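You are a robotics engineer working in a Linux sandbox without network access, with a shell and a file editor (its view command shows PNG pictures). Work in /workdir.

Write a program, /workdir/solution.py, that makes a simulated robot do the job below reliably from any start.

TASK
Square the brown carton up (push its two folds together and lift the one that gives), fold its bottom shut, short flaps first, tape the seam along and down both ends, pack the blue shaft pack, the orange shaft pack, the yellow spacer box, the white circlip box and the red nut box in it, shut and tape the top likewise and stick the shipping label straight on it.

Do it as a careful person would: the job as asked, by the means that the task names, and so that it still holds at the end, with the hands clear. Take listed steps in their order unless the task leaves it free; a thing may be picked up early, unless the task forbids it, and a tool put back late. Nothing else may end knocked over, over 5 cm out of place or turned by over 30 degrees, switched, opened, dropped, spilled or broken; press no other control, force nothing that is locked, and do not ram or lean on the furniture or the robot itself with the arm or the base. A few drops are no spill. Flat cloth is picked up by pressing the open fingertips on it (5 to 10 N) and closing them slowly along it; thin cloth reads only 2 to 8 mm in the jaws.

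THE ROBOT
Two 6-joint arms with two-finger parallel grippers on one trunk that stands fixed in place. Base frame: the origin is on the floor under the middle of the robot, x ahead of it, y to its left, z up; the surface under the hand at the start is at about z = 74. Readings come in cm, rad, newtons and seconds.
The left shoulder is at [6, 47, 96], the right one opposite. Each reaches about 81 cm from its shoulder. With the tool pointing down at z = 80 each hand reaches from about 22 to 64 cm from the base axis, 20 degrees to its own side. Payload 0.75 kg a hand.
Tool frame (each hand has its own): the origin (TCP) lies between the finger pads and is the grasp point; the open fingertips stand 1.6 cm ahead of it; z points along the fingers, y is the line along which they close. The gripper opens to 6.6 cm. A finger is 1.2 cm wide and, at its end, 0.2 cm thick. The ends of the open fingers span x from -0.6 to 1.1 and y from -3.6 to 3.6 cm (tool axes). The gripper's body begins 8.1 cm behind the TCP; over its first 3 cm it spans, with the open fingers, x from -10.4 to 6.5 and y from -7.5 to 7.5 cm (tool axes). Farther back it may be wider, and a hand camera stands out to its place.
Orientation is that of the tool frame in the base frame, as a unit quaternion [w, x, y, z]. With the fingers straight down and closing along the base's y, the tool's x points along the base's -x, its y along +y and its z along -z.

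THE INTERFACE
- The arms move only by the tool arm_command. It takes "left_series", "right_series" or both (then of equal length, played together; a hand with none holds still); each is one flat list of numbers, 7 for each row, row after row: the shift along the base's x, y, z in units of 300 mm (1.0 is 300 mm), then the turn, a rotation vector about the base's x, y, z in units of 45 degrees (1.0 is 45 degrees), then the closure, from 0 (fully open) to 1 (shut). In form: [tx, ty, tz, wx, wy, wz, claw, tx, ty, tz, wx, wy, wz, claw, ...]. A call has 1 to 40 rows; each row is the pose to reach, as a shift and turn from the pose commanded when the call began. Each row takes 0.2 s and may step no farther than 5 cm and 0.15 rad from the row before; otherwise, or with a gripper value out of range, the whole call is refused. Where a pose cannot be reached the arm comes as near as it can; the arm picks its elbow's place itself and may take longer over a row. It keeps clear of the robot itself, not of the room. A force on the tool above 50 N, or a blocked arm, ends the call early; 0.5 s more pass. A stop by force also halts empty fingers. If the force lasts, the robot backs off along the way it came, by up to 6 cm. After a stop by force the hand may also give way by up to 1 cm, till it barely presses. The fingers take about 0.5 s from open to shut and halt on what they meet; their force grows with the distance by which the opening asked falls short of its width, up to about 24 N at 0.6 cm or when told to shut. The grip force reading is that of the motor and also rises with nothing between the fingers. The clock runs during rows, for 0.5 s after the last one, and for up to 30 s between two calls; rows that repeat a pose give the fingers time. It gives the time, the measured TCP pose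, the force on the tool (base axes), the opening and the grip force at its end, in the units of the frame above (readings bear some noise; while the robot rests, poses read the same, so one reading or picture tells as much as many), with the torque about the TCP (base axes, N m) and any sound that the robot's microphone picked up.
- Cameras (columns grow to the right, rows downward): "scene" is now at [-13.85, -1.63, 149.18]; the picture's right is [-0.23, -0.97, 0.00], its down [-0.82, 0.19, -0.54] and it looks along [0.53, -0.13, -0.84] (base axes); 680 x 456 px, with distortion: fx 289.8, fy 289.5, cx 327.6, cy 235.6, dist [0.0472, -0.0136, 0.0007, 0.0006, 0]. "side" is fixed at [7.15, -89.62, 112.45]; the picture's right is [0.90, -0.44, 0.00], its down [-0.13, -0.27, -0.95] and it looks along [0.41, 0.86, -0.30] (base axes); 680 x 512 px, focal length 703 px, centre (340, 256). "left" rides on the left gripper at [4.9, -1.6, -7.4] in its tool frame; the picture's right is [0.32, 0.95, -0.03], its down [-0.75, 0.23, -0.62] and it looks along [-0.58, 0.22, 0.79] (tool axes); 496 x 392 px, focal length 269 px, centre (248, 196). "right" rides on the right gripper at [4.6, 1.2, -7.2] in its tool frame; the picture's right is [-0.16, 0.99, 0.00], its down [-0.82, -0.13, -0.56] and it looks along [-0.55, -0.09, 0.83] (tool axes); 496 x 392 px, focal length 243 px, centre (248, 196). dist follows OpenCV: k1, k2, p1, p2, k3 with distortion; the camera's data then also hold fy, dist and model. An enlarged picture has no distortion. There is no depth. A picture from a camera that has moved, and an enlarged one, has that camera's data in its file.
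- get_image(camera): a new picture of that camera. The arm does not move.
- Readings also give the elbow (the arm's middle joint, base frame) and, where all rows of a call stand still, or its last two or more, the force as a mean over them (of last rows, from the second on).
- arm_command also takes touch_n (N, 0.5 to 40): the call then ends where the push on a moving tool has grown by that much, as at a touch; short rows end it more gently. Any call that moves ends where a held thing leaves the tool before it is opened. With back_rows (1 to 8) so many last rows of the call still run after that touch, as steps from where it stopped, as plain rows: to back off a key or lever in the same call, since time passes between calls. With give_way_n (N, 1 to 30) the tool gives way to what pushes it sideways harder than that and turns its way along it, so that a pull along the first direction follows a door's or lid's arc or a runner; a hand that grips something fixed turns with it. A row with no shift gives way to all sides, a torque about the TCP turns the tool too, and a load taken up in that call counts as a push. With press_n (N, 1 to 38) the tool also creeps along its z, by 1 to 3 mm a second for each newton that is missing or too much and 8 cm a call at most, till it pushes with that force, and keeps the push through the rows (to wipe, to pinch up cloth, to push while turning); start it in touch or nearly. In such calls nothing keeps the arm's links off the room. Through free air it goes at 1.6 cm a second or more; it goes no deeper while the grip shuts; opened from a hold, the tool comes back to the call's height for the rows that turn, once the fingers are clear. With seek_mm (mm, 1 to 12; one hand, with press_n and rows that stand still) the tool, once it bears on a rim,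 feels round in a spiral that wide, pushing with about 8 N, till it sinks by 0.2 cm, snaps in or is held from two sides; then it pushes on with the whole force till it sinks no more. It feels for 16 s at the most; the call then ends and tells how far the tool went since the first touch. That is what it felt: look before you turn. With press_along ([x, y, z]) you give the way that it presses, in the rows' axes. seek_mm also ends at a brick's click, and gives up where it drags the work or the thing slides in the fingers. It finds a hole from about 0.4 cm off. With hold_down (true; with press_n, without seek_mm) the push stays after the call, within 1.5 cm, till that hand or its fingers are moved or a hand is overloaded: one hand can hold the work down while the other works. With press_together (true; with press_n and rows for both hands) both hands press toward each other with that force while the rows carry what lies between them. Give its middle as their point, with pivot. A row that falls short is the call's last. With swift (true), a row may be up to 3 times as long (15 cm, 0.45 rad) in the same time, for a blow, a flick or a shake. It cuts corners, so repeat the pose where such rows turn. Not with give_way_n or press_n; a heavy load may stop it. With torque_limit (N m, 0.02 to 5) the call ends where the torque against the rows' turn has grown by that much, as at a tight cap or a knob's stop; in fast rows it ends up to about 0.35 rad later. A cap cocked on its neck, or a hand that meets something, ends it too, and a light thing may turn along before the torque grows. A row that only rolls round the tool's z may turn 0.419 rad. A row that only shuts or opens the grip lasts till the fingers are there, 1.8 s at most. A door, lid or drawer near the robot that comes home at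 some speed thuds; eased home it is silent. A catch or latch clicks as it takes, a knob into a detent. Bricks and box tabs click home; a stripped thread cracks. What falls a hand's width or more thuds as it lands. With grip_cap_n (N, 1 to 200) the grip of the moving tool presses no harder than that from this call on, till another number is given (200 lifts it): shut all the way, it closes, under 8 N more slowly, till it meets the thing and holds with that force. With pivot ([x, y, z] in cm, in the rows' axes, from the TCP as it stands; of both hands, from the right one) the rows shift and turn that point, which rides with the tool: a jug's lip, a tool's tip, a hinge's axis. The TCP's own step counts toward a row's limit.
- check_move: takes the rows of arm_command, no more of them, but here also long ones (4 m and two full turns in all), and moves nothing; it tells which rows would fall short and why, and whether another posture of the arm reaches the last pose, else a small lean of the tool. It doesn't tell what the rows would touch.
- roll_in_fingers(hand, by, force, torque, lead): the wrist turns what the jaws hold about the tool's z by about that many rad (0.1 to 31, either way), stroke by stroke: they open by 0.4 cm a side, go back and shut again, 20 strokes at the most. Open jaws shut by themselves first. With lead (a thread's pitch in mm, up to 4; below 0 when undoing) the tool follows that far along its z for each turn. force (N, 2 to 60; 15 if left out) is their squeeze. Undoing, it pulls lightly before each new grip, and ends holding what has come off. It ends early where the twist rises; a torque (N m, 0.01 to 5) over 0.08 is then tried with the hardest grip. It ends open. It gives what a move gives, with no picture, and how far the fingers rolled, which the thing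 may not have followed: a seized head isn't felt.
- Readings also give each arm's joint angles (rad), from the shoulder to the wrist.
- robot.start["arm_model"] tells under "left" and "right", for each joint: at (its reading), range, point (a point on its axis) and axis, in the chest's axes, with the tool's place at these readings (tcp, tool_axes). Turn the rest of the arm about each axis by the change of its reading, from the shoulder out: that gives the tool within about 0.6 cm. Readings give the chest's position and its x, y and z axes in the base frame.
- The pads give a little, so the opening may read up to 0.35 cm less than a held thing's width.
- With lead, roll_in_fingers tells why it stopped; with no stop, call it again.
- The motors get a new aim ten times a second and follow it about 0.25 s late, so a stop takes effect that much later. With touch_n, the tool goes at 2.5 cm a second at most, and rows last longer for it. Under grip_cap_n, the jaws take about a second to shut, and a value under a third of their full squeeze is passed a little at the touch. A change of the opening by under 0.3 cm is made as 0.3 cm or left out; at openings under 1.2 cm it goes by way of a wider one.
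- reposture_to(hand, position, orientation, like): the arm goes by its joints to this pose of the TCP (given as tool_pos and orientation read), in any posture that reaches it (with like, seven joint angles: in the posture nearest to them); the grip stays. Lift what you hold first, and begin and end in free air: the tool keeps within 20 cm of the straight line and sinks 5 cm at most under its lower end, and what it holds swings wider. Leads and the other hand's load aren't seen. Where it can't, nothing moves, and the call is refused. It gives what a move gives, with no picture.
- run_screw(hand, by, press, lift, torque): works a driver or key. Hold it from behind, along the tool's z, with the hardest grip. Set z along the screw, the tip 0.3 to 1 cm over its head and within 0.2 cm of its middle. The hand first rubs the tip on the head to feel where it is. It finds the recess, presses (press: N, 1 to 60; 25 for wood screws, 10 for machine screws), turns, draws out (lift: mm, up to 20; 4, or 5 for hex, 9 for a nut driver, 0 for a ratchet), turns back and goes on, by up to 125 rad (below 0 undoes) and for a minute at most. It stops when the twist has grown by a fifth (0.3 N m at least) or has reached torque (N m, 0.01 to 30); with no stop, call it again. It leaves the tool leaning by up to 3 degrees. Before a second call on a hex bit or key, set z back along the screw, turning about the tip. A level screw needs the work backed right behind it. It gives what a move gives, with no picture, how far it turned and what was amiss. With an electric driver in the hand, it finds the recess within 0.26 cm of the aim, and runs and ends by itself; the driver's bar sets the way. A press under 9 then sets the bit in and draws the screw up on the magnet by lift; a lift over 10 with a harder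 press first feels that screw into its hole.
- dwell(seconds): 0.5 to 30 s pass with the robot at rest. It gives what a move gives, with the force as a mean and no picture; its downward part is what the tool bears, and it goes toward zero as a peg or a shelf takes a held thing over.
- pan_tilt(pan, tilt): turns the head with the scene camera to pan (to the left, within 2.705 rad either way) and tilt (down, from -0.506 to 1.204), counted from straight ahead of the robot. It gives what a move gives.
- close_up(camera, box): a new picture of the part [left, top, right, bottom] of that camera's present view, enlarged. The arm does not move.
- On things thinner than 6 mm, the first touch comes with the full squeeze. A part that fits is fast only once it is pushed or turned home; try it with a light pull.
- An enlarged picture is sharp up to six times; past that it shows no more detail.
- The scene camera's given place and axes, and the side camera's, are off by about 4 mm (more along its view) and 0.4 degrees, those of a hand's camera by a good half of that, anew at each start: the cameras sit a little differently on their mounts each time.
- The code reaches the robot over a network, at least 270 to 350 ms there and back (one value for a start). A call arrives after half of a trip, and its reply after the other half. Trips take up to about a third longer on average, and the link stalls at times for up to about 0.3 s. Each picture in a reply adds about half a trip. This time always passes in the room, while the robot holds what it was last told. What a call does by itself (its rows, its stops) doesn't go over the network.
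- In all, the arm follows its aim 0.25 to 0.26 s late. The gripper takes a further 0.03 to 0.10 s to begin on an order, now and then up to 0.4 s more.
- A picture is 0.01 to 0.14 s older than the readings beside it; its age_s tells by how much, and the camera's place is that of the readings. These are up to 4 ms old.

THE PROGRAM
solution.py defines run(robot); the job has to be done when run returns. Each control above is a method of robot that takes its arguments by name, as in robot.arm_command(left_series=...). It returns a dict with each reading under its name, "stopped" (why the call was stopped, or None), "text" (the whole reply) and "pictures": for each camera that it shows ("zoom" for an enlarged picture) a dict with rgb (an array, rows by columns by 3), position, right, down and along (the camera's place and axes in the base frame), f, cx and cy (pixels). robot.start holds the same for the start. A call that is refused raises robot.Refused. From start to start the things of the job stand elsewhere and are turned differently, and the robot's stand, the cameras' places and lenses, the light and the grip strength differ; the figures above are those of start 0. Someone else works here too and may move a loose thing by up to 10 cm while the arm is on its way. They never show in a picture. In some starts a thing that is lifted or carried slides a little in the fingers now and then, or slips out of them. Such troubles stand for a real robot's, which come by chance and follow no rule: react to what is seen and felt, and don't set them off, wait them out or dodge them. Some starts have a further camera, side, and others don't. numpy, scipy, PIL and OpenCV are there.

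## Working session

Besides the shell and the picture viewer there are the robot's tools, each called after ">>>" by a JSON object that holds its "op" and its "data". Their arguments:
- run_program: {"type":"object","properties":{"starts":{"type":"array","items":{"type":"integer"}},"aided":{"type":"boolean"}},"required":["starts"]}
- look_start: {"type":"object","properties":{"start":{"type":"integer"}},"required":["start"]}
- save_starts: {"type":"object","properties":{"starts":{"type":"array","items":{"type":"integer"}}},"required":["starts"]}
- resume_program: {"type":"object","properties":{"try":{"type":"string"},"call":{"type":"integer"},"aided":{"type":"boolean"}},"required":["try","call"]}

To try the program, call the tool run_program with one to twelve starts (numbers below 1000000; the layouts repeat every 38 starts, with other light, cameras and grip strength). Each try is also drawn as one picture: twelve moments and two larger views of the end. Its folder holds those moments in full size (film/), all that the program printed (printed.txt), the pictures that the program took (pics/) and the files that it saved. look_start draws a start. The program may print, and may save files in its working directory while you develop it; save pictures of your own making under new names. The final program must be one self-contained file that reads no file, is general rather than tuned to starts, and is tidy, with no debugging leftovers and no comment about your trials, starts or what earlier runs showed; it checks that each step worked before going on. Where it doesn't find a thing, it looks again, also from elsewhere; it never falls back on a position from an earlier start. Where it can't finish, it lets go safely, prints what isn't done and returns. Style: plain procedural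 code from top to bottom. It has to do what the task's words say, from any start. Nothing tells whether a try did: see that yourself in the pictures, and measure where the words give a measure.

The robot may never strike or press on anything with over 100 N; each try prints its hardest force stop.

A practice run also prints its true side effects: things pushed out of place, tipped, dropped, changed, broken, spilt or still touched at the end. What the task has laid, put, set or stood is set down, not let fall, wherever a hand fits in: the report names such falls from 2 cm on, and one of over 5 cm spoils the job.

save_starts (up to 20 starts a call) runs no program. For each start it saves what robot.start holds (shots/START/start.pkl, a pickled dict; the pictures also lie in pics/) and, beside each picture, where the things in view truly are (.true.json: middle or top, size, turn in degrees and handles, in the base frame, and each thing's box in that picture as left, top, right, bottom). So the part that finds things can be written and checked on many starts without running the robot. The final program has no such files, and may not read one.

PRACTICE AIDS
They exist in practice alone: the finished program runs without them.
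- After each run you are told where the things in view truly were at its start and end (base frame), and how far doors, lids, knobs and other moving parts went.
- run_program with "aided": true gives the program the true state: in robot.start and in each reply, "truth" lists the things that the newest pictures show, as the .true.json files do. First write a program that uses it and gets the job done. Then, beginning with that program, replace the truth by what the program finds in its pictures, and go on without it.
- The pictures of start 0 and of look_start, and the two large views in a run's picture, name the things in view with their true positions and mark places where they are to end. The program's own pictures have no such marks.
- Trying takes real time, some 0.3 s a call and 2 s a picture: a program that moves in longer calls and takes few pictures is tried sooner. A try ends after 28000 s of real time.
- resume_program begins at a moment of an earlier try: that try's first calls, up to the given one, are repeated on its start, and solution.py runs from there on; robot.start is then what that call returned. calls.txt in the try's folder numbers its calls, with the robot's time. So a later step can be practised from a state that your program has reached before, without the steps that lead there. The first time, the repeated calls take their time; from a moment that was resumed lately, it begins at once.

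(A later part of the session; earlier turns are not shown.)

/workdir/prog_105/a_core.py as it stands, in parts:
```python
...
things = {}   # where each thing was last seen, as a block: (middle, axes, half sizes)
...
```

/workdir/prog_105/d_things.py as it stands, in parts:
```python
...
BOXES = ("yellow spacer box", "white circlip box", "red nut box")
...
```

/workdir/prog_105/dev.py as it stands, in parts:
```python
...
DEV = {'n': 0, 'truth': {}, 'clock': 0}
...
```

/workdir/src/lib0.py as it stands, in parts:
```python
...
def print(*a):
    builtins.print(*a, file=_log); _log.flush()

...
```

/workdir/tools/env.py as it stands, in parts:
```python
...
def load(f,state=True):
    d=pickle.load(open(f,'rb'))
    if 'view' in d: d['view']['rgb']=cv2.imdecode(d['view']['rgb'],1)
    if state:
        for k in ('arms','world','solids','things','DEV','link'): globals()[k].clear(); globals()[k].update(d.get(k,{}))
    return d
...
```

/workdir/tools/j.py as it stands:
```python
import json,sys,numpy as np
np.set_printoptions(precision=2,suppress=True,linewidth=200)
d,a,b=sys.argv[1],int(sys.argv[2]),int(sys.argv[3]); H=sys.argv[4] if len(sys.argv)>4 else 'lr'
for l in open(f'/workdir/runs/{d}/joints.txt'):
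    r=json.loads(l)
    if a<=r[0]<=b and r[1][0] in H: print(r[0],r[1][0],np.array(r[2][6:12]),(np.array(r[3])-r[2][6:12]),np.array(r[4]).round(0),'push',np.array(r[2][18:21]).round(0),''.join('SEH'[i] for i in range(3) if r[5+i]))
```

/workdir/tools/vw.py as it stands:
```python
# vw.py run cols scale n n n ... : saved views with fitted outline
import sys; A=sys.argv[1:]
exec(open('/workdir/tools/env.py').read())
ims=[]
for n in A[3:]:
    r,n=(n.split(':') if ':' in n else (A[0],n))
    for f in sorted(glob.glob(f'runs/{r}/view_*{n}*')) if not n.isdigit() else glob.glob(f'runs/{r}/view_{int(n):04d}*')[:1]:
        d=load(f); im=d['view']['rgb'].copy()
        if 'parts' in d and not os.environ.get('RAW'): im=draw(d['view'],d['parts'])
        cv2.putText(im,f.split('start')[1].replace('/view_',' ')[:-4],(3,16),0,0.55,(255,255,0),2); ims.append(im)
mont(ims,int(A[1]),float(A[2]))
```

```bash
cd /workdir && cat prog/l_pack.py
```

```text
# ------------------------------------------------------------------ packing

FLOOR = BOARD / 2 - HINGE_HEIGHTS[1]
# Where things go in the carton, as u, w and the height that they rest on: the packs side by side, the boxes in a row on them.
PACK_SLOTS = [(0, across, FLOOR) for across in (2.5, -2.5)]
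BOX_SLOTS = [(way, 0, FLOOR + 2.8) for way in (8.8, -8.2, 0.3)]
BOX_CORNER = np.array([28.0, 32.0])   # boxes that are in the way go as near to here as they can
# Ways to take a pack or box, the easiest first: from which end, and how far the hand leans along it and across it.
MOVING_GRIPS = sorted(itertools.product((0, 180), range(-32, 57, 8), (0, 7, -7, 13, -13, 20, -20, 26, -26)),
                      key=lambda grip: abs(grip[1]) + 3 * abs(grip[2]))
LIFTING_GRIPS = [grip for grip in MOVING_GRIPS if grip[1] <= 32 and abs(grip[2]) <= 13]
DRAWING_GRIPS = sorted(itertools.product((0, 180), range(-12, 49, 12), (0, 9, -9, 18, -18, 25, -25, 31, -31, 34, -34)),
                       key=lambda grip: abs(grip[1] - 13) + 3 * abs(grip[2]))


def splay_flaps():
    """Bends the upper flaps outward to give a hand room between them."""
    see_standing()
    bend_flaps_outward(X, -Y)
    for hand in HANDS:
        park(hand)
    see_standing(SPREAD, OPEN)
    if max(world["upper flaps"][::2]) > -4:
        raise Trouble("the flaps do not stay apart")


@functools.cache
def leaning_fingers(end, slant, sideways):
    return turn(Z, end) @ turn(X, sideways) @ tool(lean(X, slant), x=-X)


def around(block, end, slant, sideways, back=0.0, offset=0.0, play=1.8):
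    """A pose with a finger on each side of a pack or box. The hand leans by slant along it and by sideways across it."""
    half = block[2]
    opening = min(2 * half[1] + play, FULL_OPENING)
    fingers = leaning_fingers(end, slant, sideways)
    lowest = 0.55 + (opening / 2 - 0.6) * abs(cos_sin(sideways)[1]) + 0.6 * abs(cos_sin(slant)[1])
    depth = 0.4 + min(half[2] - lowest, 0.8)
    return in_frame(block, [offset, 0, 0.4] - (depth / fingers[2, 2] + back) * fingers[:, 2], fingers, opening)


def route_around(block, grip, offset=0.0):
    return [around(block, *grip, back, offset, play) for back, play in ((10, 1.8), (3.5, 1.8), (0, 1.8), (0, 0.8))]


def likely_grips(hand, name, block, grips, offset, weight, margin=0.08):
    """Those of the grips that a hand has the reach, the strength and the room for."""
    fingers = block[1] @ np.array([leaning_fingers(*grip) for grip in grips])
    tips = block[0] + offset * block[1][:, 0] + 0.4 * Z - fingers[:, :, 2] / fingers[:, 2:, 2] / 2
    joints = postures_for(hand, tips, fingers)
    fit = (joint_margin(joints).max(1) > margin) & (strength_to_spare(hand, tips, fingers, weight) > 0.3)
    if fit.any():
        fit[fit] = clearance(hand, joints[fit, 0], 2 * block[2][1] + 1, (name, "table", *HANDS)) > 0
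    return list(itertools.compress(grips, fit))


def room_to_grip(hand, name, block, grip):
    """How much room a hand has to take a pack or box that lies like this block."""
    return room_along(hand, route_around(block, grip) + [around((block[0] + 5 * Z, *block[1:]), *grip)], (name, "table", *HANDS))


def route_into(hand, name, slot, slant, pitch, carried_at, opening):
    """Poses that lower a thing, whose middle is at carried_at in the tool's axes, into a slot. The hand leans to the carton's middle."""
    inward, half = SIDE[hand] * X, things[name][2]
    fingers = turn(X, 4.6 * slot[1]) @ tool(lean(inward, slant), x=-inward)
    return [on_carton(slot + (half[2] + 0.3 + 0.1 * abs(slot[1]) + up) * Z - fingers @ carried_at, fingers, opening)
            for up in (15 - slot[2] + half[0] * abs(cos_sin(pitch)[1]), 2, 0)]


def packing_plan(name, block, slots, reserve=0.0):
    """The best hand, grip, slot and slant in the carton for a thing that lies like this block, or None."""
    @functools.cache
    def room_at_table(hand, grip):
        return room_to_grip(hand, name, block, grip)

    @functools.cache
    def room_in_carton(hand, slot, slant, pitch):
        return room_along(hand, route_into(hand, name, slot, slant, pitch, -0.8 * Z, 2 * block[2][1] + 1), ("table", *HANDS))

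    def awkwardness(hand, grip, slot, slant):
        roll = 4.6 * slot[1] * SIDE[hand] - grip[2]
        return abs(grip[1]) + 3 * abs(grip[2]) + abs(roll) + 5 * abs(slant - grip[1]) + 40 * slots.index(slot) * (name in BOXES)

    plans = sorted(((hand, grip, slot, grip[1] + pitch) for hand in HANDS
                    for grip in likely_grips(hand, name, block, LIFTING_GRIPS, 0, WEIGHTS[name] + 0.4 * reserve)
                    for slot in slots for pitch in (0, 4, -8, 8, -16)), key=lambda plan: awkwardness(*plan))
    for least, least_inside in ((1.0, 0.3), (0.2 + 0.7 * reserve, 0.35 * reserve - 0.1), (0.2 + 0.7 * reserve, 1.45 * reserve - 1.2)):
        for hand, grip, slot, slant in plans:
            if room_at_table(hand, grip) > least and room_in_carton(hand, slot, slant, slant - grip[1]) > least_inside:
                return hand, grip, slot, slant
    return None


def drawn(block, offset, swing, pull, lift=0.0):
    """Where a pack that is held at an offset from its middle lies, when it is swung round its other end, pulled and lifted."""
    (middle, axes, half), end = block, np.sign(offset)
    turned = axes @ turn(Z, swing) @ turn(Y, -end * np.degrees(lift / (2 * half[0])))
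    return middle + end * ((half[0] + pull) * turned[:, 0] - half[0] * axes[:, 0]), turned, half


def stages_of(name, draws):
    """How a pack lies before and after each stroke (swing, pull) of the draws (hand, offset, strokes)."""
    stages = [things[name]]
    for _, offset, strokes in draws:
        for stroke in strokes:
            stages.append(drawn(stages[-1], offset, *stroke))
    return stages


def drawing_route(name, draw, grip):
    """Poses that take a pack near one end, draw it over the table and leave it. Out of leaning fingers it rolls a little away."""
    offset, stages, tilt = draw[1], stages_of(name, [draw]), leaning_fingers(*grip)[1, 2]
    middle, axes, half = stages[-1]
    before_rolling = (middle - 3.5 * tilt * abs(tilt) * axes[:, 1], axes, half)
    return (route_around(stages[0], grip, offset) + [around(drawn(block, offset, 0, 0, 1.3), *grip, 0, offset, 0.8) for block in stages]
            + [around(before_rolling, *grip, back, offset, 0.8) for back in (0, 0.3, 6)])


def trips(before, after, offset):
    """Whether the end of a pack that lies on the table would be pushed against the mat's edge."""
    gaps = [gap_to(middle - np.sign(offset) * half[0] * axes[:, 0], [world["mat"]]) for middle, axes, half in (before, after)]
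    return gaps[0] > -2 and gaps[1] < min(gaps[0], 2)


def upright(grips, most):
    """Those of the grips that lean across the thing by no more than this."""
    return [grip for grip in grips if abs(grip[2]) <= most]


def drawing_plan(name, slots, careful=True):
    """Searches for draws that bring a pack to where it can be lifted. Gives them and the grip for the first, or None.

    A careful plan leaves its later draws a reserve, as a pack does not end just where it is drawn to.
    """
    first_gap, first_grips, queue, seen = gap_to_others(name, things[name]) - 0.4, {}, [], set()

    def offer(effort, block, grips, draws):
        way_to_go = min(length((block[0] - shoulder(hand)) * FLAT) for hand in HANDS)
        if grips:
            heapq.heappush(queue, (effort + way_to_go, draws, effort, block, grips))

    def offer_new_draws(effort, block, draws):
        for hand, share in itertools.product(HANDS, (0.88, -0.88, 0.6, -0.6) if name in PACKS else (0.6, -0.6)):
            offer(effort + 18 - 12 * abs(share), block, upright(DRAWING_GRIPS, 25 if draws and careful else 90), draws + [(hand, share * block[2][0], ())])

    @functools.cache
    def best_grip(draw):
        return most_room(draw[0], first_grips[draw], lambda *grip: drawing_route(name, draw, grip), (name, "table", *HANDS), 0.3)

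    offer_new_draws(0, things[name], [])
    while queue and len(seen) < 12000:
        _, draws, effort, block, grips = heapq.heappop(queue)
        hand, offset, strokes = draws[-1]
        state = (hand, offset, not strokes, *np.round(block[0] / 2), round(yaw_of(block[1][:, 0]) / 8))
        if state in seen or gap_to_others(name, block) < min(1.6 if draws[1:] and careful else 0.8, first_gap):
            continue
        if draws[1:] and best_grip(draws[0])[0] < -0.4:
            continue
        seen.add(state)
        grips = likely_grips(hand, name, block, grips, offset, 0, 0.14 if draws[1:] and careful else 0.04)
        if not grips:
            continue
        first_grips.setdefault(draws[0], grips)
        for swing, pull in ((8, 0), (-8, 0), (0, 3), (0, -3)):
            after = drawn(block, offset, swing, pull)
            if pull >= 0 or not trips(block, after, offset):
                offer(effort + 1 + 2 * (pull < 0), after, upright(grips, 90 if pull >= 0 else 18 if careful else 25),
                      draws[:-1] + [(hand, offset, (*strokes, (swing, pull)))])
        if strokes:
            offer_new_draws(effort + abs(grips[0][2]) / 6, block, draws)
            if packing_plan(name, block, slots, 1.0) and best_grip(draws[0])[0] > -0.4:
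                note("search", len(seen), len(draws))  # dev
                return draws, best_grip(draws[0])[1]
    note("search", len(seen), "failed")  # dev
    return drawing_plan(name, slots, False) if careful else None


def cleared_drawing_plan(name, slots):
    """Moves the boxes off the way that a thing is best drawn along, and gives the plan for drawing it."""
    boxes = {box: solids.pop(box) for box in BOXES if box in solids}
    plan = drawing_plan(name, slots)
    solids.update(boxes)
    for margin in (3, 9) if plan else ():
        clear_boxes([(middle, axes, half + margin) for middle, axes, half in stages_of(name, plan[0])], 1)
        if among_boxes := drawing_plan(name, slots):
            return among_boxes
    return None


def draw_nearer(name, draws, grip):
    """A pack is too heavy to lift at arm's length, so it is first drawn nearer by one end."""
    hand = draws[0][0]
    note("draw", name, hand, draws[0][1], "".join({8: "L", -8: "R", 3: "p", -3: "X"}[sum(s)] for s in draws[0][2]), grip)  # dev
    park(OTHER[hand])
    come_around(hand, name, lambda: drawing_route(name, draws[0], grip))
    route = drawing_route(name, draws[0], grip)
    move(step=0.9, hold=1, **{hand: route[2:4]})
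    set_jaws(0, [hand], SQUEEZES[name])
    show("end grip", [hand])  # dev
    if not gripped(hand, name):
        raise Trouble(f"the {name} is not in the jaws")
    move(step=0.4, hold=1, push={hand: WEIGHTS[name] / 2 * Z}, **{hand: [(*route[4][:2], 0)]})
    move(step=0.8, swing=3, **{hand: [(*pose[:2], 0) for pose in route[5:-3]]})
    show("drawn", [hand])  # dev
    move(step=0.4, push={hand: 0 * Z}, **{hand: [(*route[-3][:2], 0)]})
    move(hold=3, **{hand: [(*route[-2][:2], 5.5)]})
    move(**{hand: [(*route[-1][:2], 5.5)]})
    note_place(name, stages_of(name, draws[:1])[-1])
    note("expected", things[name][0], yaw_of(things[name][1][:, 0]))  # dev
    if not confirmed(name, look(hand)):
        park(hand)
        find(name)


def raking_route(name, side, share, yaw, angle, beyond):
    """Poses that hook the shut fingers over a thing's top edge on one side, and draw it back, though not against the mat's edge."""
    (middle, axes, half), away = things[name], heading(yaw)
    fingers, spot = tool(lean(away, angle), x=-Z), half * share * heading(side + 90)
    tip = spot + half * (heading(side) + Z) + beyond * (away - 0.33 * Z) - 0.6 * fingers[:, 0]
    pull = np.clip(abs(gap_to(middle + axes @ (spot - half * heading(side)), [world["mat"]])), 1.5, 4)
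    return [in_frame(things[name], tip - back * away + up * Z, fingers, 0) for back, up in ((4, 7), (0, 2), (0, 0), (pull, 0), (pull, 5))]


def raking_plan(name):
    """The hand, and the numbers for the raking route, with which a thing is raked onto free table; or None."""
    middle, axes, half = things[name]
    spots = list(itertools.product((90, 270), (0.8, -0.8, 0.92, -0.92))) * (name in PACKS) + [(side, 0) for side in (0, 90, 180, 270)]
    for beyond, angle, swivel, hand, (side, share) in itertools.product((1, 0.6), (54, 61, 48), (0, 8, -8, 16, -16), HANDS, spots):
        yaw = swivel + yaw_of((middle - shoulder(hand)) @ axes + half * share * heading(side + 90))
        route = raking_route(name, side, share, yaw, angle, beyond)
        raked_part = (route[3][0] * FLAT + middle * Z - 3 * axes @ heading(yaw), axes, np.minimum(half, 4))
        if heading(yaw) @ heading(side) > 0.75 and gap_to_others(name, raked_part) > 0.3 and room_along(hand, route, (name, "table", *HANDS)) > -0.3:
            return hand, (side, share, yaw, angle, beyond)
    return None


def rake_nearer(name):
    """What lies too far off to be gripped is raked a little nearer."""
    plan = raking_plan(name)
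    note("rake", name, plan)  # dev
    if not plan:
        raise Trouble(f"the {name} is out of reach")
    hand, way = plan
    park(OTHER[hand])
    come_around(hand, name, lambda: raking_route(name, *way))
    route = raking_route(name, *way)
    move(step=0.5, **{hand: route[2:3]})
    exert(**{hand: -10 * Z})
    move(step=0.3, **{hand: route[3:4]})
    exert(**{hand: 0 * Z})
    move(**{hand: route[4:]})
    park(hand)
    find(name)


def moving_plan(name, suits):
    """The hand, grip and block with which a box gets to a free spot that suits(block), near to the left arm, or None."""
    def with_fingers(block):
        return (*block[:2], block[2] + 1.6 * Y)

    middle, _, half = things[name]
    others = [with_fingers(things[box]) for box in BOXES if box != name and box in solids]
    spots = np.array(sorted(itertools.product(range(22, 60), range(-10, 51), [middle[2]]), key=lambda spot: length(spot[:2] - BOX_CORNER)))
    spots = spots[(gap_to(spots, [world["table top"]]) < -3.2) & (gap_to(spots, all_but(name)) > 4.5)]
    for least, hand in itertools.product((0.5, -1), HANDS):
        grips = {(*grip[:2], 0): grip for grip in MOVING_GRIPS[::-1] if room_to_grip(hand, name, things[name], grip) > least}
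        for spot, yaw in itertools.product(spots if grips else (), (90, -90, 60, -120, 120, -60, 0, 180)):
            goal = (spot, turn(Z, yaw), half)
            if gap_to(outline_of(goal), others).min() > 1 and gap_to_others(name, with_fingers(goal)) > 1 and suits(goal):
                for squared in likely_grips(hand, name, goal, [grip for grip in MOVING_GRIPS if grip in grips], 0, 0):
                    if room_to_grip(hand, name, goal, squared) > 0.7:
                        return hand, grips[squared], goal
    return None


def move_aside(name, hand, grip, goal):
    note("aside", name, hand, grip, things[name][0], goal[0], yaw_of(goal[1][:, 0]))  # dev
    take(hand, name, lambda: route_around(things[name], grip))
    put_down(hand, goal)
    park(hand)


def well_placed(name, zones, margin, block):
    """Whether a box would be out of the zones, and could be taken while the carton stands open at the packing place."""
    if gap_to(outline_of(block), zones).min() < margin:
        return False
    x, y, yaw = world["packing place"]
    with carton_imagined(carton_blocks([x, y, world["table"] + CARTON_HALF[2]], turn(Z, yaw), SPREAD, SHUT)):
        return any(room_to_grip("left", name, block, grip) > 0.8 for grip in likely_grips("left", name, block, MOVING_GRIPS, 0, 0))


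def clear_boxes(zones, rounds):
    """Moves the boxes out of the zones. From the second round on, all are moved closer together to make room."""
    boxes = sorted((name for name in BOXES if name in solids), key=lambda name: length(find(name)[0][:2] - BOX_CORNER))
    for k, name in enumerate(boxes * rounds):
        misplaced = [box for box in boxes if not well_placed(box, zones, 0, things[box])]
        if name in misplaced or (misplaced and k >= len(boxes)):
            plan = moving_plan(name, functools.partial(well_placed, name, zones, 0.7))
            if plan and (name in misplaced or length(plan[2][0] - things[name][0]) > 1.2):
                move_aside(name, *plan)


def make_room():
    """Moves the boxes away from where the carton is going to be handled."""
    middle, axes, half = find(CARTON)
    needed = [(middle - 24 * axes[:, 0], axes, np.array([4.0, 3.0, 9.0])), (middle - 22 * axes[:, 0], axes, np.array([3.5, 13.5, 9.0])),
              (*standing_frame(*world["packing place"]), CARTON_HALF + [2, 2, 20])]
    clear_boxes(needed, 3)
    if any(gap_to(outline_of(things[name]), needed).min() < -1 for name in BOXES):
        raise Trouble("a box is in the carton's way")


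def slipped_in(name, slots):
    """Looks whether a thing that has left the fingers over the carton lies in it. If so, it is noted as packed."""
    (middle, axes, half), carton = things[name], things[CARTON]
    if gap_to(middle, [carton]) > 0:
        return False
    slot = min(slots, key=lambda slot: length(carton[0] + carton[1] @ slot - middle))
    start = middle * FLAT + (carton[0][2] + slot[2] + half[2]) * Z
    for hand in HANDS:
        if view := peek(hand, start):
            _, agreement, seen = best_fit(view, name.split()[0], hidden_part(view), lambda n: as_parts([(start + n[:3], axes @ turn(Z, n[3]), half)]),
                                          [[0, 0, 0, yaw] for yaw in (0, 15, -15)], [1.5, 1.5, 0.3, 10], 0.4)
            dev_view("slipped", view); note("slipped in", name, agreement, seen)  # dev
            park(hand)
            if agreement > 0.55 and seen > 0.3:
                world["packed"][name] = slot
                del solids[name]
                return True
    return False


def pack(name):
    """Puts a pack or box into one of the free slots."""
    slots = [slot for slot in (PACK_SLOTS if name in PACKS else BOX_SLOTS) if slot not in world["packed"].values()]
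    see_standing()
    if slipped_in(name, slots):
        return
    find(name)
    for _ in range(9):
        plan = packing_plan(name, things[name], slots)
        if plan:
            break
        if name in BOXES and (detour := moving_plan(name, lambda block: packing_plan(name, block, slots))):
            move_aside(name, *detour)
        elif drawing := cleared_drawing_plan(name, slots):
            draw_nearer(name, *drawing)
        else:
            rake_nearer(name)
    if not plan:
        raise Trouble(f"no hand can bring the {name} to the carton")
    hand, grip, slot, slant = plan
    note("plan", name, plan)  # dev
    park(OTHER[hand])
    take(hand, name, lambda: route_around(things[name], grip))

    def route():
        return route_into(hand, name, slot, slant, slant - grip[1], arms[hand]["weight point"], 0)

    travel(hand, route())
    see_in_hand(hand)
    see_standing()
    above, nearly, down = route()
    move(step=1, hold=1, **{hand: [above, nearly]})
    move(step=0.4, hold=1, **{hand: [down]})
    show("down", [hand]); dev_inside(hand)  # dev
    if pose_now(hand)[0][2] > down[0][2] + 1.4 or not gripped(hand, name):
        raise Trouble(f"the {name} does not get down into the carton")
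    release(hand, min(2 * things[name][2][1] + 1.2, FULL_OPENING))
    world["packed"][name] = slot
    move(step=1.2, **{hand: [shifted(hand, above[0] - down[0])]})
    dev_inside(hand)  # dev
    park(hand)
```

```bash
cd /workdir && cat prog/d_things.py; ls runs/105_start4 | head -5; python3 tools/vw.py 105_start4 3 0.8 527 529 532; python3 - <<'E'
exec(open('/workdir/tools/env.py').read())
d=load('runs/105_start4/state_538.pkl')
print(things['white circlip box']); print(DEV['truth']['white circlip box']); print([ (n,DEV['truth'][n]['size']) for n in BOXES])
E
```

```text
# ------------------------------------------------------------------ finding the things

PACKS = ("blue shaft pack", "orange shaft pack")
BOXES = ("yellow spacer box", "white circlip box", "red nut box")
CARTON, GUN, LABEL = "brown carton", "red tape gun", "white shipping label"
HALF_SIZES = {**dict.fromkeys(PACKS, (12.3, 1.5, 1.4)), **dict.fromkeys(BOXES, (3.72, 2.5, 1.87)),
              CARTON: (21.5, 13.1, 0.77), GUN: (15.35, 6.25, 2.9), LABEL: (5.7, 3.8, 0.01)}
FEEDER_HEIGHT = 7.5
WORK_AREA = (np.array([49.0, -14.0, 78.0]), np.eye(3), np.array([30.0, 72.0, 9.0]))
HALF_LENGTH, HALF_WIDTH, BOARD, FLAP = 13.5, 8.0, 0.4, 8.0   # the carton's inside, its board and its flaps
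HINGE_HEIGHTS = (5.1, 4.7, 5.1, 4.7)                         # above the walls' middle: near, right, far and left flap
OPEN, SHUT = (0, 0, 0, 0), (90, 90, 90, 90)                  # the angles of these flaps
SPREAD, HALF_OPEN = (-15, -15, -15, -15), (34, 86, 34, 86)
MAT = 0.2
GUN_HUB = np.array([3.55, 1.0, 0.0])


def carton_blocks(middle, axes, upper, lower, corner_angle=90.0):
    """Each wall with its upper and its lower flap; upper and lower give the flaps' angles."""
    slant, blocks = heading(corner_angle), []
    for k, (along, hinge) in enumerate(zip((X, slant, -X, -slant), HINGE_HEIGHTS)):
        half, out = (HALF_LENGTH, HALF_WIDTH)[k % 2], np.array([along[1], -along[0], 0])
        centre = (-HALF_WIDTH * slant, HALF_LENGTH * X, HALF_WIDTH * slant, -HALF_LENGTH * X)[k] + BOARD / 2 * out
        blocks.append((centre, [along, out, Z], [half, BOARD / 2, hinge]))
        for up, angle in ((Z, upper[k]), (-Z, lower[k])):
            c, s = cos_sin(angle)
            blocks.append((centre + hinge * up + (FLAP / 2 - 0.1) * (c * up - s * out), [along, c * out + s * up, c * up - s * out],
                           [half - 0.3, BOARD / 2, FLAP / 2 + 0.1]))
    return [(middle + axes @ centre, axes @ np.transpose(rows), np.array(half)) for centre, rows, half in blocks]


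def as_parts(blocks):
    return [corners_of(*block) for block in blocks]


def gun_blocks(middle, axes):
    """The tape gun's handle, head and roll. Its x points to its head."""
    blocks = [([-8.85, -1.7, 0], 0, [6.45, 1.2, 1.7]), ([12, -3.6, 0], 0, [3.7, 2.8, 2.9])]
    blocks += [(GUN_HUB, yaw, [5.4, 2.2, 2.9]) for yaw in (0, 45, 90, 135)]
    return [(middle + axes @ centre, axes @ turn(Z, yaw), np.array(half)) for centre, yaw, half in blocks]


def gun_parts(middle, axes):
    """The tape gun's red parts: its handle and the hub of its roll."""
    rim = np.array([heading(angle) for angle in range(0, 360, 20)])
    handle = [[x, -1.7 + i * y, j * z] for x in (-15.3, -2.4) for y, z in ((1.05, 1.3), (0.6, 1.75)) for i in (-1, 1) for j in (-1, 1)]
    return [middle + np.array(part) @ axes.T for part in (handle, GUN_HUB + 2.45 * Z + 3.75 * rim)]


def as_block(name, numbers):
    """Middle, axes and half sizes of a thing on the table, from its x, y, yaw, scale and extra height."""
    x, y, yaw, scale, lift = numbers
    half = scale * np.array(HALF_SIZES[name])
    return np.array([x, y, world["table"] + lift + (FEEDER_HEIGHT if name == LABEL else half[2])]), turn(Z, yaw), half


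def looks_of(name, block):
    """The shapes that a thing's colour may take. Of a white box, any side may be as dark as the table."""
    middle, axes, _ = block
    corners = corners_of(*block)
    if name == CARTON:
        return [as_parts(carton_blocks(middle, axes @ turn(X, 90), OPEN, OPEN, 2.0))]
    if name == GUN:
        return [gun_parts(middle, axes)]
    if name == "white circlip box":
        return [[corners[[1, 3, 5, 7] + feet]] for feet in ([0, 2, 4, 6], [], [0, 2], [0, 4])]
    return [[corners]]


def sightings(name, view):
    """Fits of a thing to each patch of its colour in the work area: (merit, agreement, share seen, numbers)."""
    hidden = hidden_part(view, as_parts(solids.get(CARTON, []) if name != CARTON else []))
    spread = np.array([3, 3, 30, 0.03 if name in BOXES else 1e-4, 1e-4 if world["table felt"] else 1.0])
    anchor = np.vstack(looks_of(name, as_block(name, [0, 0, 0, 1, 0]))[0][:1 if name == GUN else None]).mean(0)
    others = [block for other in PACKS + BOXES + (LABEL,) if other != name for block in solids.get(other, [])]
    for mask in colour_masks(view, name.split()[0]):
        edges = edge_pixels(mask, hidden)
        for contour in cv2.findContours(mask, cv2.RETR_EXTERNAL, cv2.CHAIN_APPROX_SIMPLE)[0]:
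            if cv2.contourArea(contour) < 100:
                continue
            spot = point_at(view, np.array(cv2.minAreaRect(contour)[0]), anchor[2])
            area = cv2.contourArea(cv2.convexHull(contour)) / pixels_per_cm(view, spot) ** 2
            sight = spot + np.outer([0, 1.5, 3], unit(camera_pose(view)[0] - spot))
            if not 5 < area < 12 * np.prod(HALF_SIZES[name][:2]) or gap_to(spot, [WORK_AREA]) > 0 or gap_to(sight, others).min() < 0.3:
                continue
            guesses = [[*(spot - turn(Z, yaw) @ anchor)[:2], yaw, 1, 0] for yaw in range(-180, 180, 12)]
            if name in things and gap_to(spot, [things[name]]) < 1:
                guesses.append([*things[name][0][:2], yaw_of(things[name][1][:, 0]), 1, 0])
            for k in range(len(looks_of(name, as_block(name, guesses[0])))):
                numbers, agreement, seen = fit_outline(view, edges, hidden, lambda n: looks_of(name, as_block(name, n))[k], guesses, spread)
                if abs(numbers[3] - 1) < 0.125:
                    yield agreement ** 2 * seen * area ** 0.15, agreement, seen, numbers


def note_place(name, block):
    things[name] = middle, axes, _ = block
    solids[name] = gun_blocks(middle, axes) if name == GUN else [block]
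    if name == LABEL:
        solids[name].append((middle + axes @ [3, 0, -FEEDER_HEIGHT / 2], axes, np.array([5.5, 5.9, FEEDER_HEIGHT / 2])))


def outline_of(block):
    middle, axes, half = block
    return middle + np.array([[x, y, 0] for x in np.linspace(-1, 1, 2 + int(half[0])) for y in (-1, 0, 1)]) * half @ axes.T


def gap_to_others(name, block):
    return gap_to(outline_of(block), all_but(name)).min()


def spotted(name, view, least_seen):
    """Looks for a thing in one view and, if enough of its outline shows, notes where it is."""
    fits = [fit for fit in sightings(name, view) if fit[1] > 0.7 and fit[2] > least_seen]
    dev_view("spot_" + name.split()[0] + name.split()[-1], view)  # dev
    if not fits:
        note("not spotted", name, view["camera"])  # dev
        return False
    numbers = max(fits, key=lambda fit: fit[0])[3]
    if name != GUN and heading(numbers[2]) @ (X if name == LABEL else -Y) < 0:
        numbers[2] += 180
    note_place(name, as_block(name, numbers))
    dev_spotted(name, view, max(fits, key=lambda fit: fit[0])[1:])  # dev
    return True


def confirmed(name, view):
    """Whether a view shows a thing about where it is thought to be. If so, its place is corrected."""
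    middle, axes, half = things[name]

    def block(numbers):
        return middle + axes @ numbers[:3], axes @ turn(Z, numbers[3]), half

    hidden = hidden_part(view, as_parts(solids[CARTON]) if name != CARTON else ())
    end_on = name in PACKS and view["camera"] in HANDS   # such a view tells little about the place along the pack
    guesses, spread = [[way, 0, 0, 0] for way in ((0,) if end_on else (0, 3, -3, 6, -6, 9, -9))], [0.06 if end_on else 0.7, 0.7, 0.03, 4]
    numbers, agreement, seen = max((best_fit(view, name.split()[0], hidden, lambda n: looks_of(name, block(n))[k], guesses, spread)
                                    for k in range(len(looks_of(name, things[name])))), key=lambda fit: fit[1])
    dev_view("conf_" + name.split()[0] + name.split()[-1], view, parts=looks_of(name, block(numbers))[0])  # dev
    if agreement < 0.7 or seen < 0.3 or length(numbers[:2]) > 1.8 or abs(numbers[3]) > 10:
        note("not confirmed", name, view["camera"], numbers, agreement, seen)  # dev
        return False
    note_place(name, block(numbers * [1, 1, 0, 1]))
    dev_spotted(name, view, (agreement, seen))  # dev
    return True


def look_around(pan=-0.15):
    """Turns the head to the work area and gives views of its left, middle and right part."""
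    ask("pan_tilt", pan=pan, tilt=0.85)
    look("scene")
    middle, axes, half = WORK_AREA
    return [look_closely(corners_of(middle + y * Y, axes, [half[0] - 4, half[1] - 42, 0]), 0) for y in (0, 40, -40)]


def searched_out(name, views):
    """Looks closely at the likeliest patches in wide views until one of them is the thing."""
    fits = sorted((fit for view in views for fit in sightings(name, view)), key=lambda fit: -fit[0])
    tried = []
    for block in (as_block(name, fit[3]) for fit in fits):
        if len(tried) < 4 and all(length(block[0] - place) > 6 for place in tried):
            tried.append(block[0])
            if spotted(name, look_closely(corners_of(*block), 5), 0.6):
                return True
    return False


def peek(hand, target):
    """Brings a hand's camera above a point and gives its view, or None where the arm cannot get there."""
    away = unit((target - shoulder(hand)) * FLAT)
    for back, height, angle in itertools.product((4, 10, 16), (20, 27), (-15, 0, 15)):
        pose = (target - back * away + height * Z, tool(lean(away, angle), x=-away), FULL_OPENING)
        if room_along(hand, [pose]) > 3:
            travel(hand, [pose])
            return look(hand)
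    return None


def find(name):
    """Finds a thing on the table, where it was last seen or elsewhere, and gives its middle, axes and half sizes."""
    if name in things:
        view = look_closely(corners_of(*things[name]), 5)
        if spotted(name, view, 0.6) or confirmed(name, view):
            return things[name]
    free_hands = [hand for hand in HANDS if not arms[hand]["holds"]]
    spots = [things[name][0]] if name in things else []
    for pan in (-0.15, 0.1):
        for spot in spots:
            hand = min(free_hands, key=lambda hand: length(spot - shoulder(hand)))
            view = peek(hand, spot)
            if view and spotted(name, view, 0.5):
                return things[name]
        for hand in free_hands:
            park(hand)
        if searched_out(name, look_around(pan)):
            return things[name]
        spots = [np.array([x, y, world["table"]]) for y in (35, 8, -18, -45) for x in (32, 60)]
    raise Trouble(f"the {name} is not to be found")
calls.txt
film
film.png
joints.txt
log.txt
(array([37.35, 16.63, 76.88]), array([[-0.01,  1.  ,  0.  ],
       [-1.  , -0.01,  0.  ],
       [ 0.  ,  0.  ,  1.  ]]), array([3.82, 2.57, 1.92]))
{'name': 'white circlip box', 'centre': [37.3, 17.3, 76.9], 'size': [7.0, 4.7, 3.7], 'yaw': -90.0, 'tilt': 0, 'foot_top_z': [75.0, 78.7], 'n': 538}
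[('yellow spacer box', [7.0, 4.7, 3.7]), ('white circlip box', [7.0, 4.7, 3.7]), ('red nut box', [7.0, 4.7, 3.7])]
```

View /workdir/v/a.png

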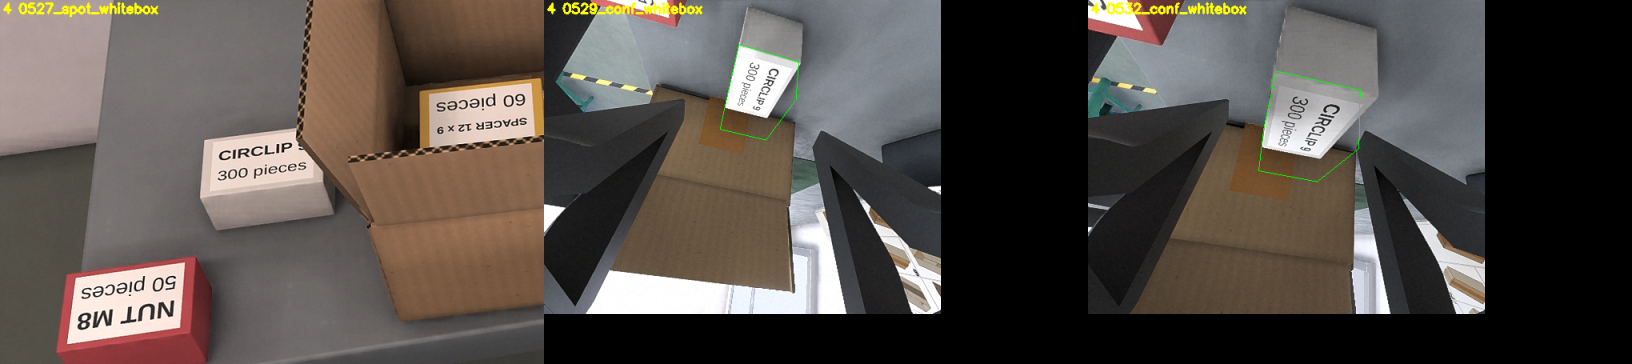

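```bash
cd /workdir && grep -E 'grip (white|yellow|red nut)|aside' runs/105_start4/log.txt | cut -c1-200; ls runs/105_start4 | grep -v 'view_\|state_'; grep -ih 'broken\|crush' runs/105_start4/*.txt | cut -c1-300 | head; python3 - <<'E'
import glob,re,pickle
for f in sorted(glob.glob('/workdir/runs/09[5-7]_*/log.txt')+glob.glob('/workdir/runs/105_*/log.txt')):
    L=open(f).read(); st=sorted(glob.glob(f.replace('log.txt','state_*.pkl')))
    T=pickle.load(open(st[0],'rb'))['DEV']['truth']
    o=[]
    for n,name,w in re.findall(r'(\d+) grip (\w+ \w+ box) .* w (\S+)',L):
        if name in T: o.append(f"{name[0]}{float(w)-T[name]['size'][1]:.2f}")
    if o: print(f.split('/')[3],T['white circlip box']['size'],*o)
E
```

```text
140 aside red nut box left (0 0 7) [33.2  11.47 76.75] [30.   24.   76.75] 90.00
146 grip red nut box l p [33.41 11.84 75.65] dp [ 0.08  0.27 -0.29] dR [ 0.4 -0.   0.1] F [ 1.3 -2.5  4.5] w 4.73
155 aside yellow spacer box left (0 0 0) [41.8  10.3  76.68] [38.   25.   76.68] 90.00
162 grip yellow spacer box l p [41.47 10.23 75.53] dp [-0.22 -0.09 -0.34] dR [-0.2  0.1 -0.1] F [-0.6  0.4  2.4] w 4.51
172 aside white circlip box left (0 0 13) [48.12  2.59 76.71] [38.   17.   76.71] 90.00
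179 grip white circlip box l p [48.22  2.02 76.14] dp [ 0.21 -0.4   0.14] dR [-0.7 -0.6  0. ] F [0.  1.5 1.2] w 4.42
511 grip yellow spacer box l p [37.6  24.9  75.62] dp [-0.17 -0.04 -0.29] dR [-0.   0.1  0.1] F [2.  0.1 3.9] w 4.52
538 grip white circlip box l p [37.55 15.8  76.1 ] dp [ 0.21 -0.09  0.02] dR [ 0.  -0.3  0.1] F [-5.6  3.9  1.7] w 3.9
564 grip white circlip box l p [37.04 15.92 75.77] dp [ 0.14 -0.09 -0.26] dR [-0.  -0.2 -0.2] F [-5.8  3.   2.8] w 3.9
590 grip white circlip box l p [36.74 16.15 75.92] dp [ 0.19 -0.14 -0.03] dR [ 0.  -0.3  0.1] F [-5.8  2.3  2.3] w 3.9
611 grip red nut box l p [30.13 23.27 75.91] dp [ 0.31 -0.11 -0.03] dR [-0.1 -0.6 -0. ] F [-2.   1.4  4. ] w 4.59
calls.txt
film
film.png
joints.txt
log.txt
pics
printed.txt
solution.py
095_start1 [7.5, 5.1, 3.7] r-0.06
095_start10 [7.2, 4.9, 3.7] w-0.09 r-0.08 y-0.06 w0.03 r-0.08
095_start19 [7.6, 5.2, 3.7] r-5.20 y-0.08 r0.72 y-0.08 w-0.16
095_start3 [7.6, 5.1, 3.8] y-0.03 w-0.07 y-0.03 w-0.07 r-0.03
095_start36 [7.8, 5.3, 3.5] w-0.07 y0.22
095_start5 [8.0, 5.4, 3.8] w-0.05 r-0.03
095_start7 [7.4, 5.0, 3.9] w-0.11 y0.08 y0.35 w-0.11 r-0.09
096_start1 [7.5, 5.1, 3.7] r-0.06 w-0.09 y0.60 r-0.06
096_start15 [7.0, 4.7, 3.5] w0.09 r0.70 y-0.01 w-0.05
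096_start19 [7.6, 5.2, 3.7] r-0.08 y-0.08 y-0.08 w0.40 w0.20 r-0.08
096_start20 [7.2, 4.8, 3.5] w-0.04 y-0.02 w-0.04 r-0.02
096_start23 [7.3, 5.0, 3.9] y-0.11 r-0.11
096_start28 [7.7, 5.2, 3.6] r0.48
096_start33 [7.4, 5.0, 3.5] r-0.09 y-0.09
096_start36 [7.8, 5.3, 3.5] w-0.07 y0.22 y-0.05 w-0.07 r-0.05
096_start5 [8.0, 5.4, 3.8] w-0.05 r-0.03
097_start1 [7.5, 5.1, 3.7] r-0.06
097_start11 [7.1, 4.8, 3.7] w0.33
097_start15 [7.0, 4.7, 3.5] w0.09 r0.76 r0.76 r-0.02 y-0.01 w-0.05 r-0.02
097_start2 [6.9, 4.7, 3.9] r-0.10 w-0.20
097_start20 [7.2, 4.8, 3.5] w-0.04 y-0.02 w-0.04 r-0.02
097_start21 [6.9, 4.7, 3.6] y-0.14 w-0.24 r-4.70 r-0.01 y-0.16 w-0.29 r-0.16
097_start23 [7.3, 5.0, 3.9] y-0.11 r-0.11 w-0.14 w-0.14 y0.07 w-0.14 r-0.11
097_start25 [7.5, 5.0, 4.0] w-0.04
097_start26 [7.7, 5.2, 4.0] y-0.08 w0.75 r-0.10 y-0.08 w-0.12 r-0.10
097_start28 [7.7, 5.2, 3.6] r0.44 y0.00 w-0.04 r0.00
097_start33 [7.4, 5.0, 3.5] r-0.09 y-0.09 y-0.09 y-0.09 w-0.13 r-0.09
097_start5 [8.0, 5.4, 3.8] w-0.08 r-0.03 y0.11 w0.11 r-0.03
105_start0 [7.5, 5.1, 3.5] w-0.10 y-0.07 r-0.07 y-0.07 w0.02 r-0.07
105_start11 [7.1, 4.8, 3.7] w0.33 r0.50
105_start12 [7.4, 5.0, 3.6] w-0.07 y0.14
105_start13 [7.4, 5.0, 3.9] r-0.10 y0.45 y0.05 y-0.07 w-0.13 r-0.10
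105_start14 [7.7, 5.2, 4.0] y-0.07 w-0.09 r-0.07 r-0.07
105_start16 [6.9, 4.6, 4.0] w-0.06 y-0.03
105_start25 [7.5, 5.0, 4.0] w-0.04
105_start26 [7.7, 5.2, 4.0] y-0.08 w0.75 r-0.10 w-0.12 w-0.12 y-0.08 w-0.12 r-0.10
105_start4 [7.0, 4.7, 3.7] r0.03 y-0.19 w-0.28 y-0.18 w-0.80 w-0.80 w-0.80 r-0.11
105_start6 [7.1, 4.8, 3.7] r-0.05
105_start8 [7.0, 4.7, 4.0] r-0.04 y-0.04 y0.78 y-0.01 w-0.06 r-0.04
105_start9 [6.9, 4.7, 3.8] w-0.10 r-0.06 y-0.06 w-0.10 r-0.06
```

```bash
cd /workdir && python3 - <<'E'
import glob,re,pickle
for r in ['105_start4','097_start21','097_start2','105_start8','105_start0','105_start26','097_start28','097_start23']:
    o=[]
    for f in sorted(glob.glob(f'runs/{r}/view_*held.pkl'))+glob.glob(f'runs/{r}/state_538.pkl'):
        d=pickle.load(open(f,'rb')); R=d['link']['readings']
        for h in ('left','right'):
            n=d['arms'][h]['holds']
            if n and (n!='red tape gun' or not any('gun' in x for x in o)): o.append(f"{n.split()[0][0]}{n.split()[-1]} {R[h+'_width']} F{R[h+'_finger_force']}")
    print(r,o)
E
grep -h 'grip \(blue\|orange\)' runs/105_start{4,8,0,26}/log.txt | awk '{print $3,$NF}' | tr '\n' ' '
```

```text
105_start4 ['rgun 2.18 F32.5', 'bpack 2.96 F18.9', 'opack 2.96 F18.4', 'ybox 4.46 F9.7', 'wbox 3.89 F9.5', 'rbox 4.59 F10.1']
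097_start21 ['rgun 2.17 F25.9', 'bpack 3.08 F17.9', 'opack 3.23 F17.1', 'ybox 4.54 F12.3', 'wbox 4.41 F10.7', 'rbox 4.54 F11.8']
097_start2 ['rgun 2.17 F28.9']
105_start8 ['rgun 2.2 F20.2', 'bpack 3.26 F19.6', 'opack 2.9 F19.9', 'ybox 4.69 F10.9', 'wbox 4.64 F10.8', 'rbox 4.66 F11.6']
105_start0 ['rgun 2.2 F24.3', 'bpack 2.92 F19.1', 'opack 2.92 F18.8', 'ybox 5.03 F12.0', 'wbox 5.12 F11.7', 'rbox 5.03 F11.4']
105_start26 ['rgun 2.2 F32.9', 'bpack 3.15 F18.7', 'opack 3.05 F18.6', 'ybox 5.12 F9.9', 'wbox 5.08 F9.6', 'rbox 5.1 F9.7']
097_start28 ['rgun 2.16 F33.3', 'bpack 3.08 F18.0', 'opack 3.12 F18.7', 'ybox 5.2 F9.8', 'wbox 5.16 F10.3', 'rbox 5.2 F9.6']
097_start23 ['rgun 2.18 F27.0', 'bpack 2.96 F16.4', 'opack 2.96 F15.6', 'ybox 5.07 F10.7', 'wbox 4.86 F10.4', 'rbox 4.89 F10.3']
blue 3.08 orange 3.28 blue 3.37 orange 2.9 blue 2.92 orange 2.92 blue 3.23 orange 3.05 
```

```bash
cd /workdir && awk '$1>=150 && $1<=240' runs/105_start11/log.txt | grep -v 'carton fit\|  carton' | cut -c1-200 | head -44; python3 tools/j.py 105_start11 158 166 l; python3 tools/vw.py 105_start11 3 0.8 161 164 166
```

```text
150 grip white circlip box l p [50.33 10.42 74.66] dp [ 0.02  0.28 -0.12] dR [ 0.4 -0.1  0. ] F [-9.1  8.3  3.6] w 5.13
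151 trial l p [50.38 10.34 76.99] dp [0.06 0.2  0.2 ] dR [0.3 0.  0. ] F [ 3.6 -4.1 -5.7] w 4.84
151 strength 19.09 126.00
152 lifted l p [50.49 10.23 80.  ] dp [0.18 0.08 0.22] dR [-0.  -0.3  0.2] F [-0.8  0.9 -6.3] w 4.84
160 aside red nut box left (0 40 20) [66.2  11.73 75.55] [44.   34.   75.55] -60.00
162 spotted red nut box left 1.00 0.69 [65.83 11.79 75.55] -26.50 err [-0.43  0.04 -0.18] 0.50
164 spotted red nut box left 0.83 0.60 [65.91 11.78 75.55] -26.70 err [-0.35  0.03 -0.18] 0.30
165 TROUBLE the fingers do not get round the red nut box (make_room:2346 clear_boxes:2338 move_aside:2316 take:1715 grasp:1710 close_on:1694)
165 CKPT trouble t 351.20 cpu 37.79
179 spotted brown carton scene 1.00 0.94 [ 38.14 -16.21  74.53] -100.90 err [ 0.   -0.01 -0.  ] 0.10
180 spotted yellow spacer box scene 1.00 1.00 [36.41 28.53 75.55] -27.80 err [ 0.04  0.08 -0.19] -0.80
181 spotted white circlip box scene 0.99 0.99 [30.24 22.18 75.52] -120.00 err [ 0.17  0.24 -0.21] 0.00
182 spotted red nut box scene 1.00 1.00 [66.2  11.74 75.55] -26.70 err [-0.06 -0.01 -0.18] 0.30
182 aside red nut box left (0 40 20) [66.2  11.74 75.55] [44.   34.   75.55] -60.00
184 spotted red nut box left 1.00 0.70 [65.84 11.79 75.55] -26.50 err [-0.42  0.04 -0.18] 0.50
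186 spotted red nut box left 0.83 0.61 [65.93 11.76 75.55] -26.60 err [-0.33  0.02 -0.18] 0.40
187 TROUBLE the fingers do not get round the red nut box (make_room:2346 clear_boxes:2338 move_aside:2316 take:1715 grasp:1710 close_on:1694)
187 CKPT trouble t 388.20 cpu 39.83
201 spotted brown carton scene 1.00 0.94 [ 38.14 -16.21  74.53] -100.90 err [ 0.   -0.01 -0.  ] 0.10
202 spotted yellow spacer box scene 1.00 1.00 [36.41 28.53 75.55] -27.80 err [ 0.04  0.09 -0.19] -0.80
203 spotted white circlip box scene 0.98 0.98 [30.23 22.19 75.52] -119.90 err [ 0.16  0.24 -0.21] 0.10
204 spotted red nut box scene 1.00 1.00 [66.2  11.74 75.55] -26.60 err [-0.06 -0.01 -0.18] 0.40
204 aside red nut box left (0 40 20) [66.2  11.74 75.55] [44.   34.   75.55] -60.00
206 spotted red nut box left 1.00 0.69 [65.83 11.8  75.55] -26.50 err [-0.43  0.05 -0.18] 0.50
208 spotted red nut box left 0.83 0.59 [65.93 11.79 75.55] -26.70 err [-0.34  0.04 -0.18] 0.30
209 TROUBLE the fingers do not get round the red nut box (make_room:2346 clear_boxes:2338 move_aside:2316 take:1715 grasp:1710 close_on:1694)
209 CKPT trouble t 425.30 cpu 42.05
223 spotted brown carton scene 1.00 0.94 [ 38.14 -16.21  74.53] -100.90 err [ 0.   -0.01 -0.  ] 0.10
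224 spotted yellow spacer box scene 1.00 1.00 [36.41 28.53 75.55] -27.80 err [ 0.04  0.09 -0.19] -0.80
225 spotted white circlip box scene 0.98 0.98 [30.23 22.19 75.52] -119.90 err [ 0.16  0.24 -0.21] 0.10
226 spotted red nut box scene 1.00 1.00 [66.2  11.73 75.55] -26.70 err [-0.06 -0.01 -0.18] 0.30
226 aside red nut box left (0 40 20) [66.2  11.73 75.55] [44.   34.   75.55] -60.00
228 spotted red nut box left 1.00 0.69 [65.84 11.82 75.55] -26.40 err [-0.42  0.07 -0.18] 0.60
230 spotted red nut box left 0.83 0.60 [65.9  11.76 75.55] -26.70 err [-0.36  0.02 -0.18] 0.30
232 grip red nut box l p [66.69 11.79 76.07] dp [0.36 0.01 0.63] dR [ 0.2 -0.5 -0.1] F [-6.7  3.3  6.4] w 5.3
233 trial l p [65.97 12.04 76.67] dp [-0.36  0.26 -0.78] dR [0.7 1.1 0.2] F [ 7.3 -5.8 -9.7] w 5.28
233 strength 12.17 126.00
234 lifted l p [66.14 12.09 79.6 ] dp [-0.19  0.31 -0.85] dR [0.6 1.  0.4] F [ 9.5 -7.3 -9.2] w 5.28
158 l [ 0.8   0.41  2.13  0.04  0.62 -1.29] [ 0.01  0.    0.01 -0.   -0.01 -0.01] [-2.  2.  3.] push [0. 0. 0.] E
159 l [ 0.8   0.22  2.1   0.03  0.83 -1.28] [ 0.    0.   -0.   -0.    0.   -0.01] [-2.  0. -5.] push [0. 0. 0.] E
160 l [-0.25 -0.5   1.75  0.    1.3   0.  ] [-0.   -0.01  0.   -0.01  0.   -0.  ] [ 2. -1. -5.] push [0. 0. 0.] E
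161 l [ 0.7   0.76  1.32 -0.84  0.58  0.76] [ 0.    0.   -0.   -0.01 -0.    0.01] [-8.  7.  3.] push [0. 0. 0.] E
163 l [ 0.66  0.97  1.09 -0.78  0.58  0.67] [-0.   -0.    0.01 -0.01 -0.01  0.  ] [-10.   8.   4.] push [0. 0. 0.] E
165 l [ 0.63  1.11  0.89 -0.71  0.6   0.57] [ 0.   -0.02 -0.   -0.01 -0.   -0.  ] [-11.   7.   9.] push [0. 0. 0.] E
```

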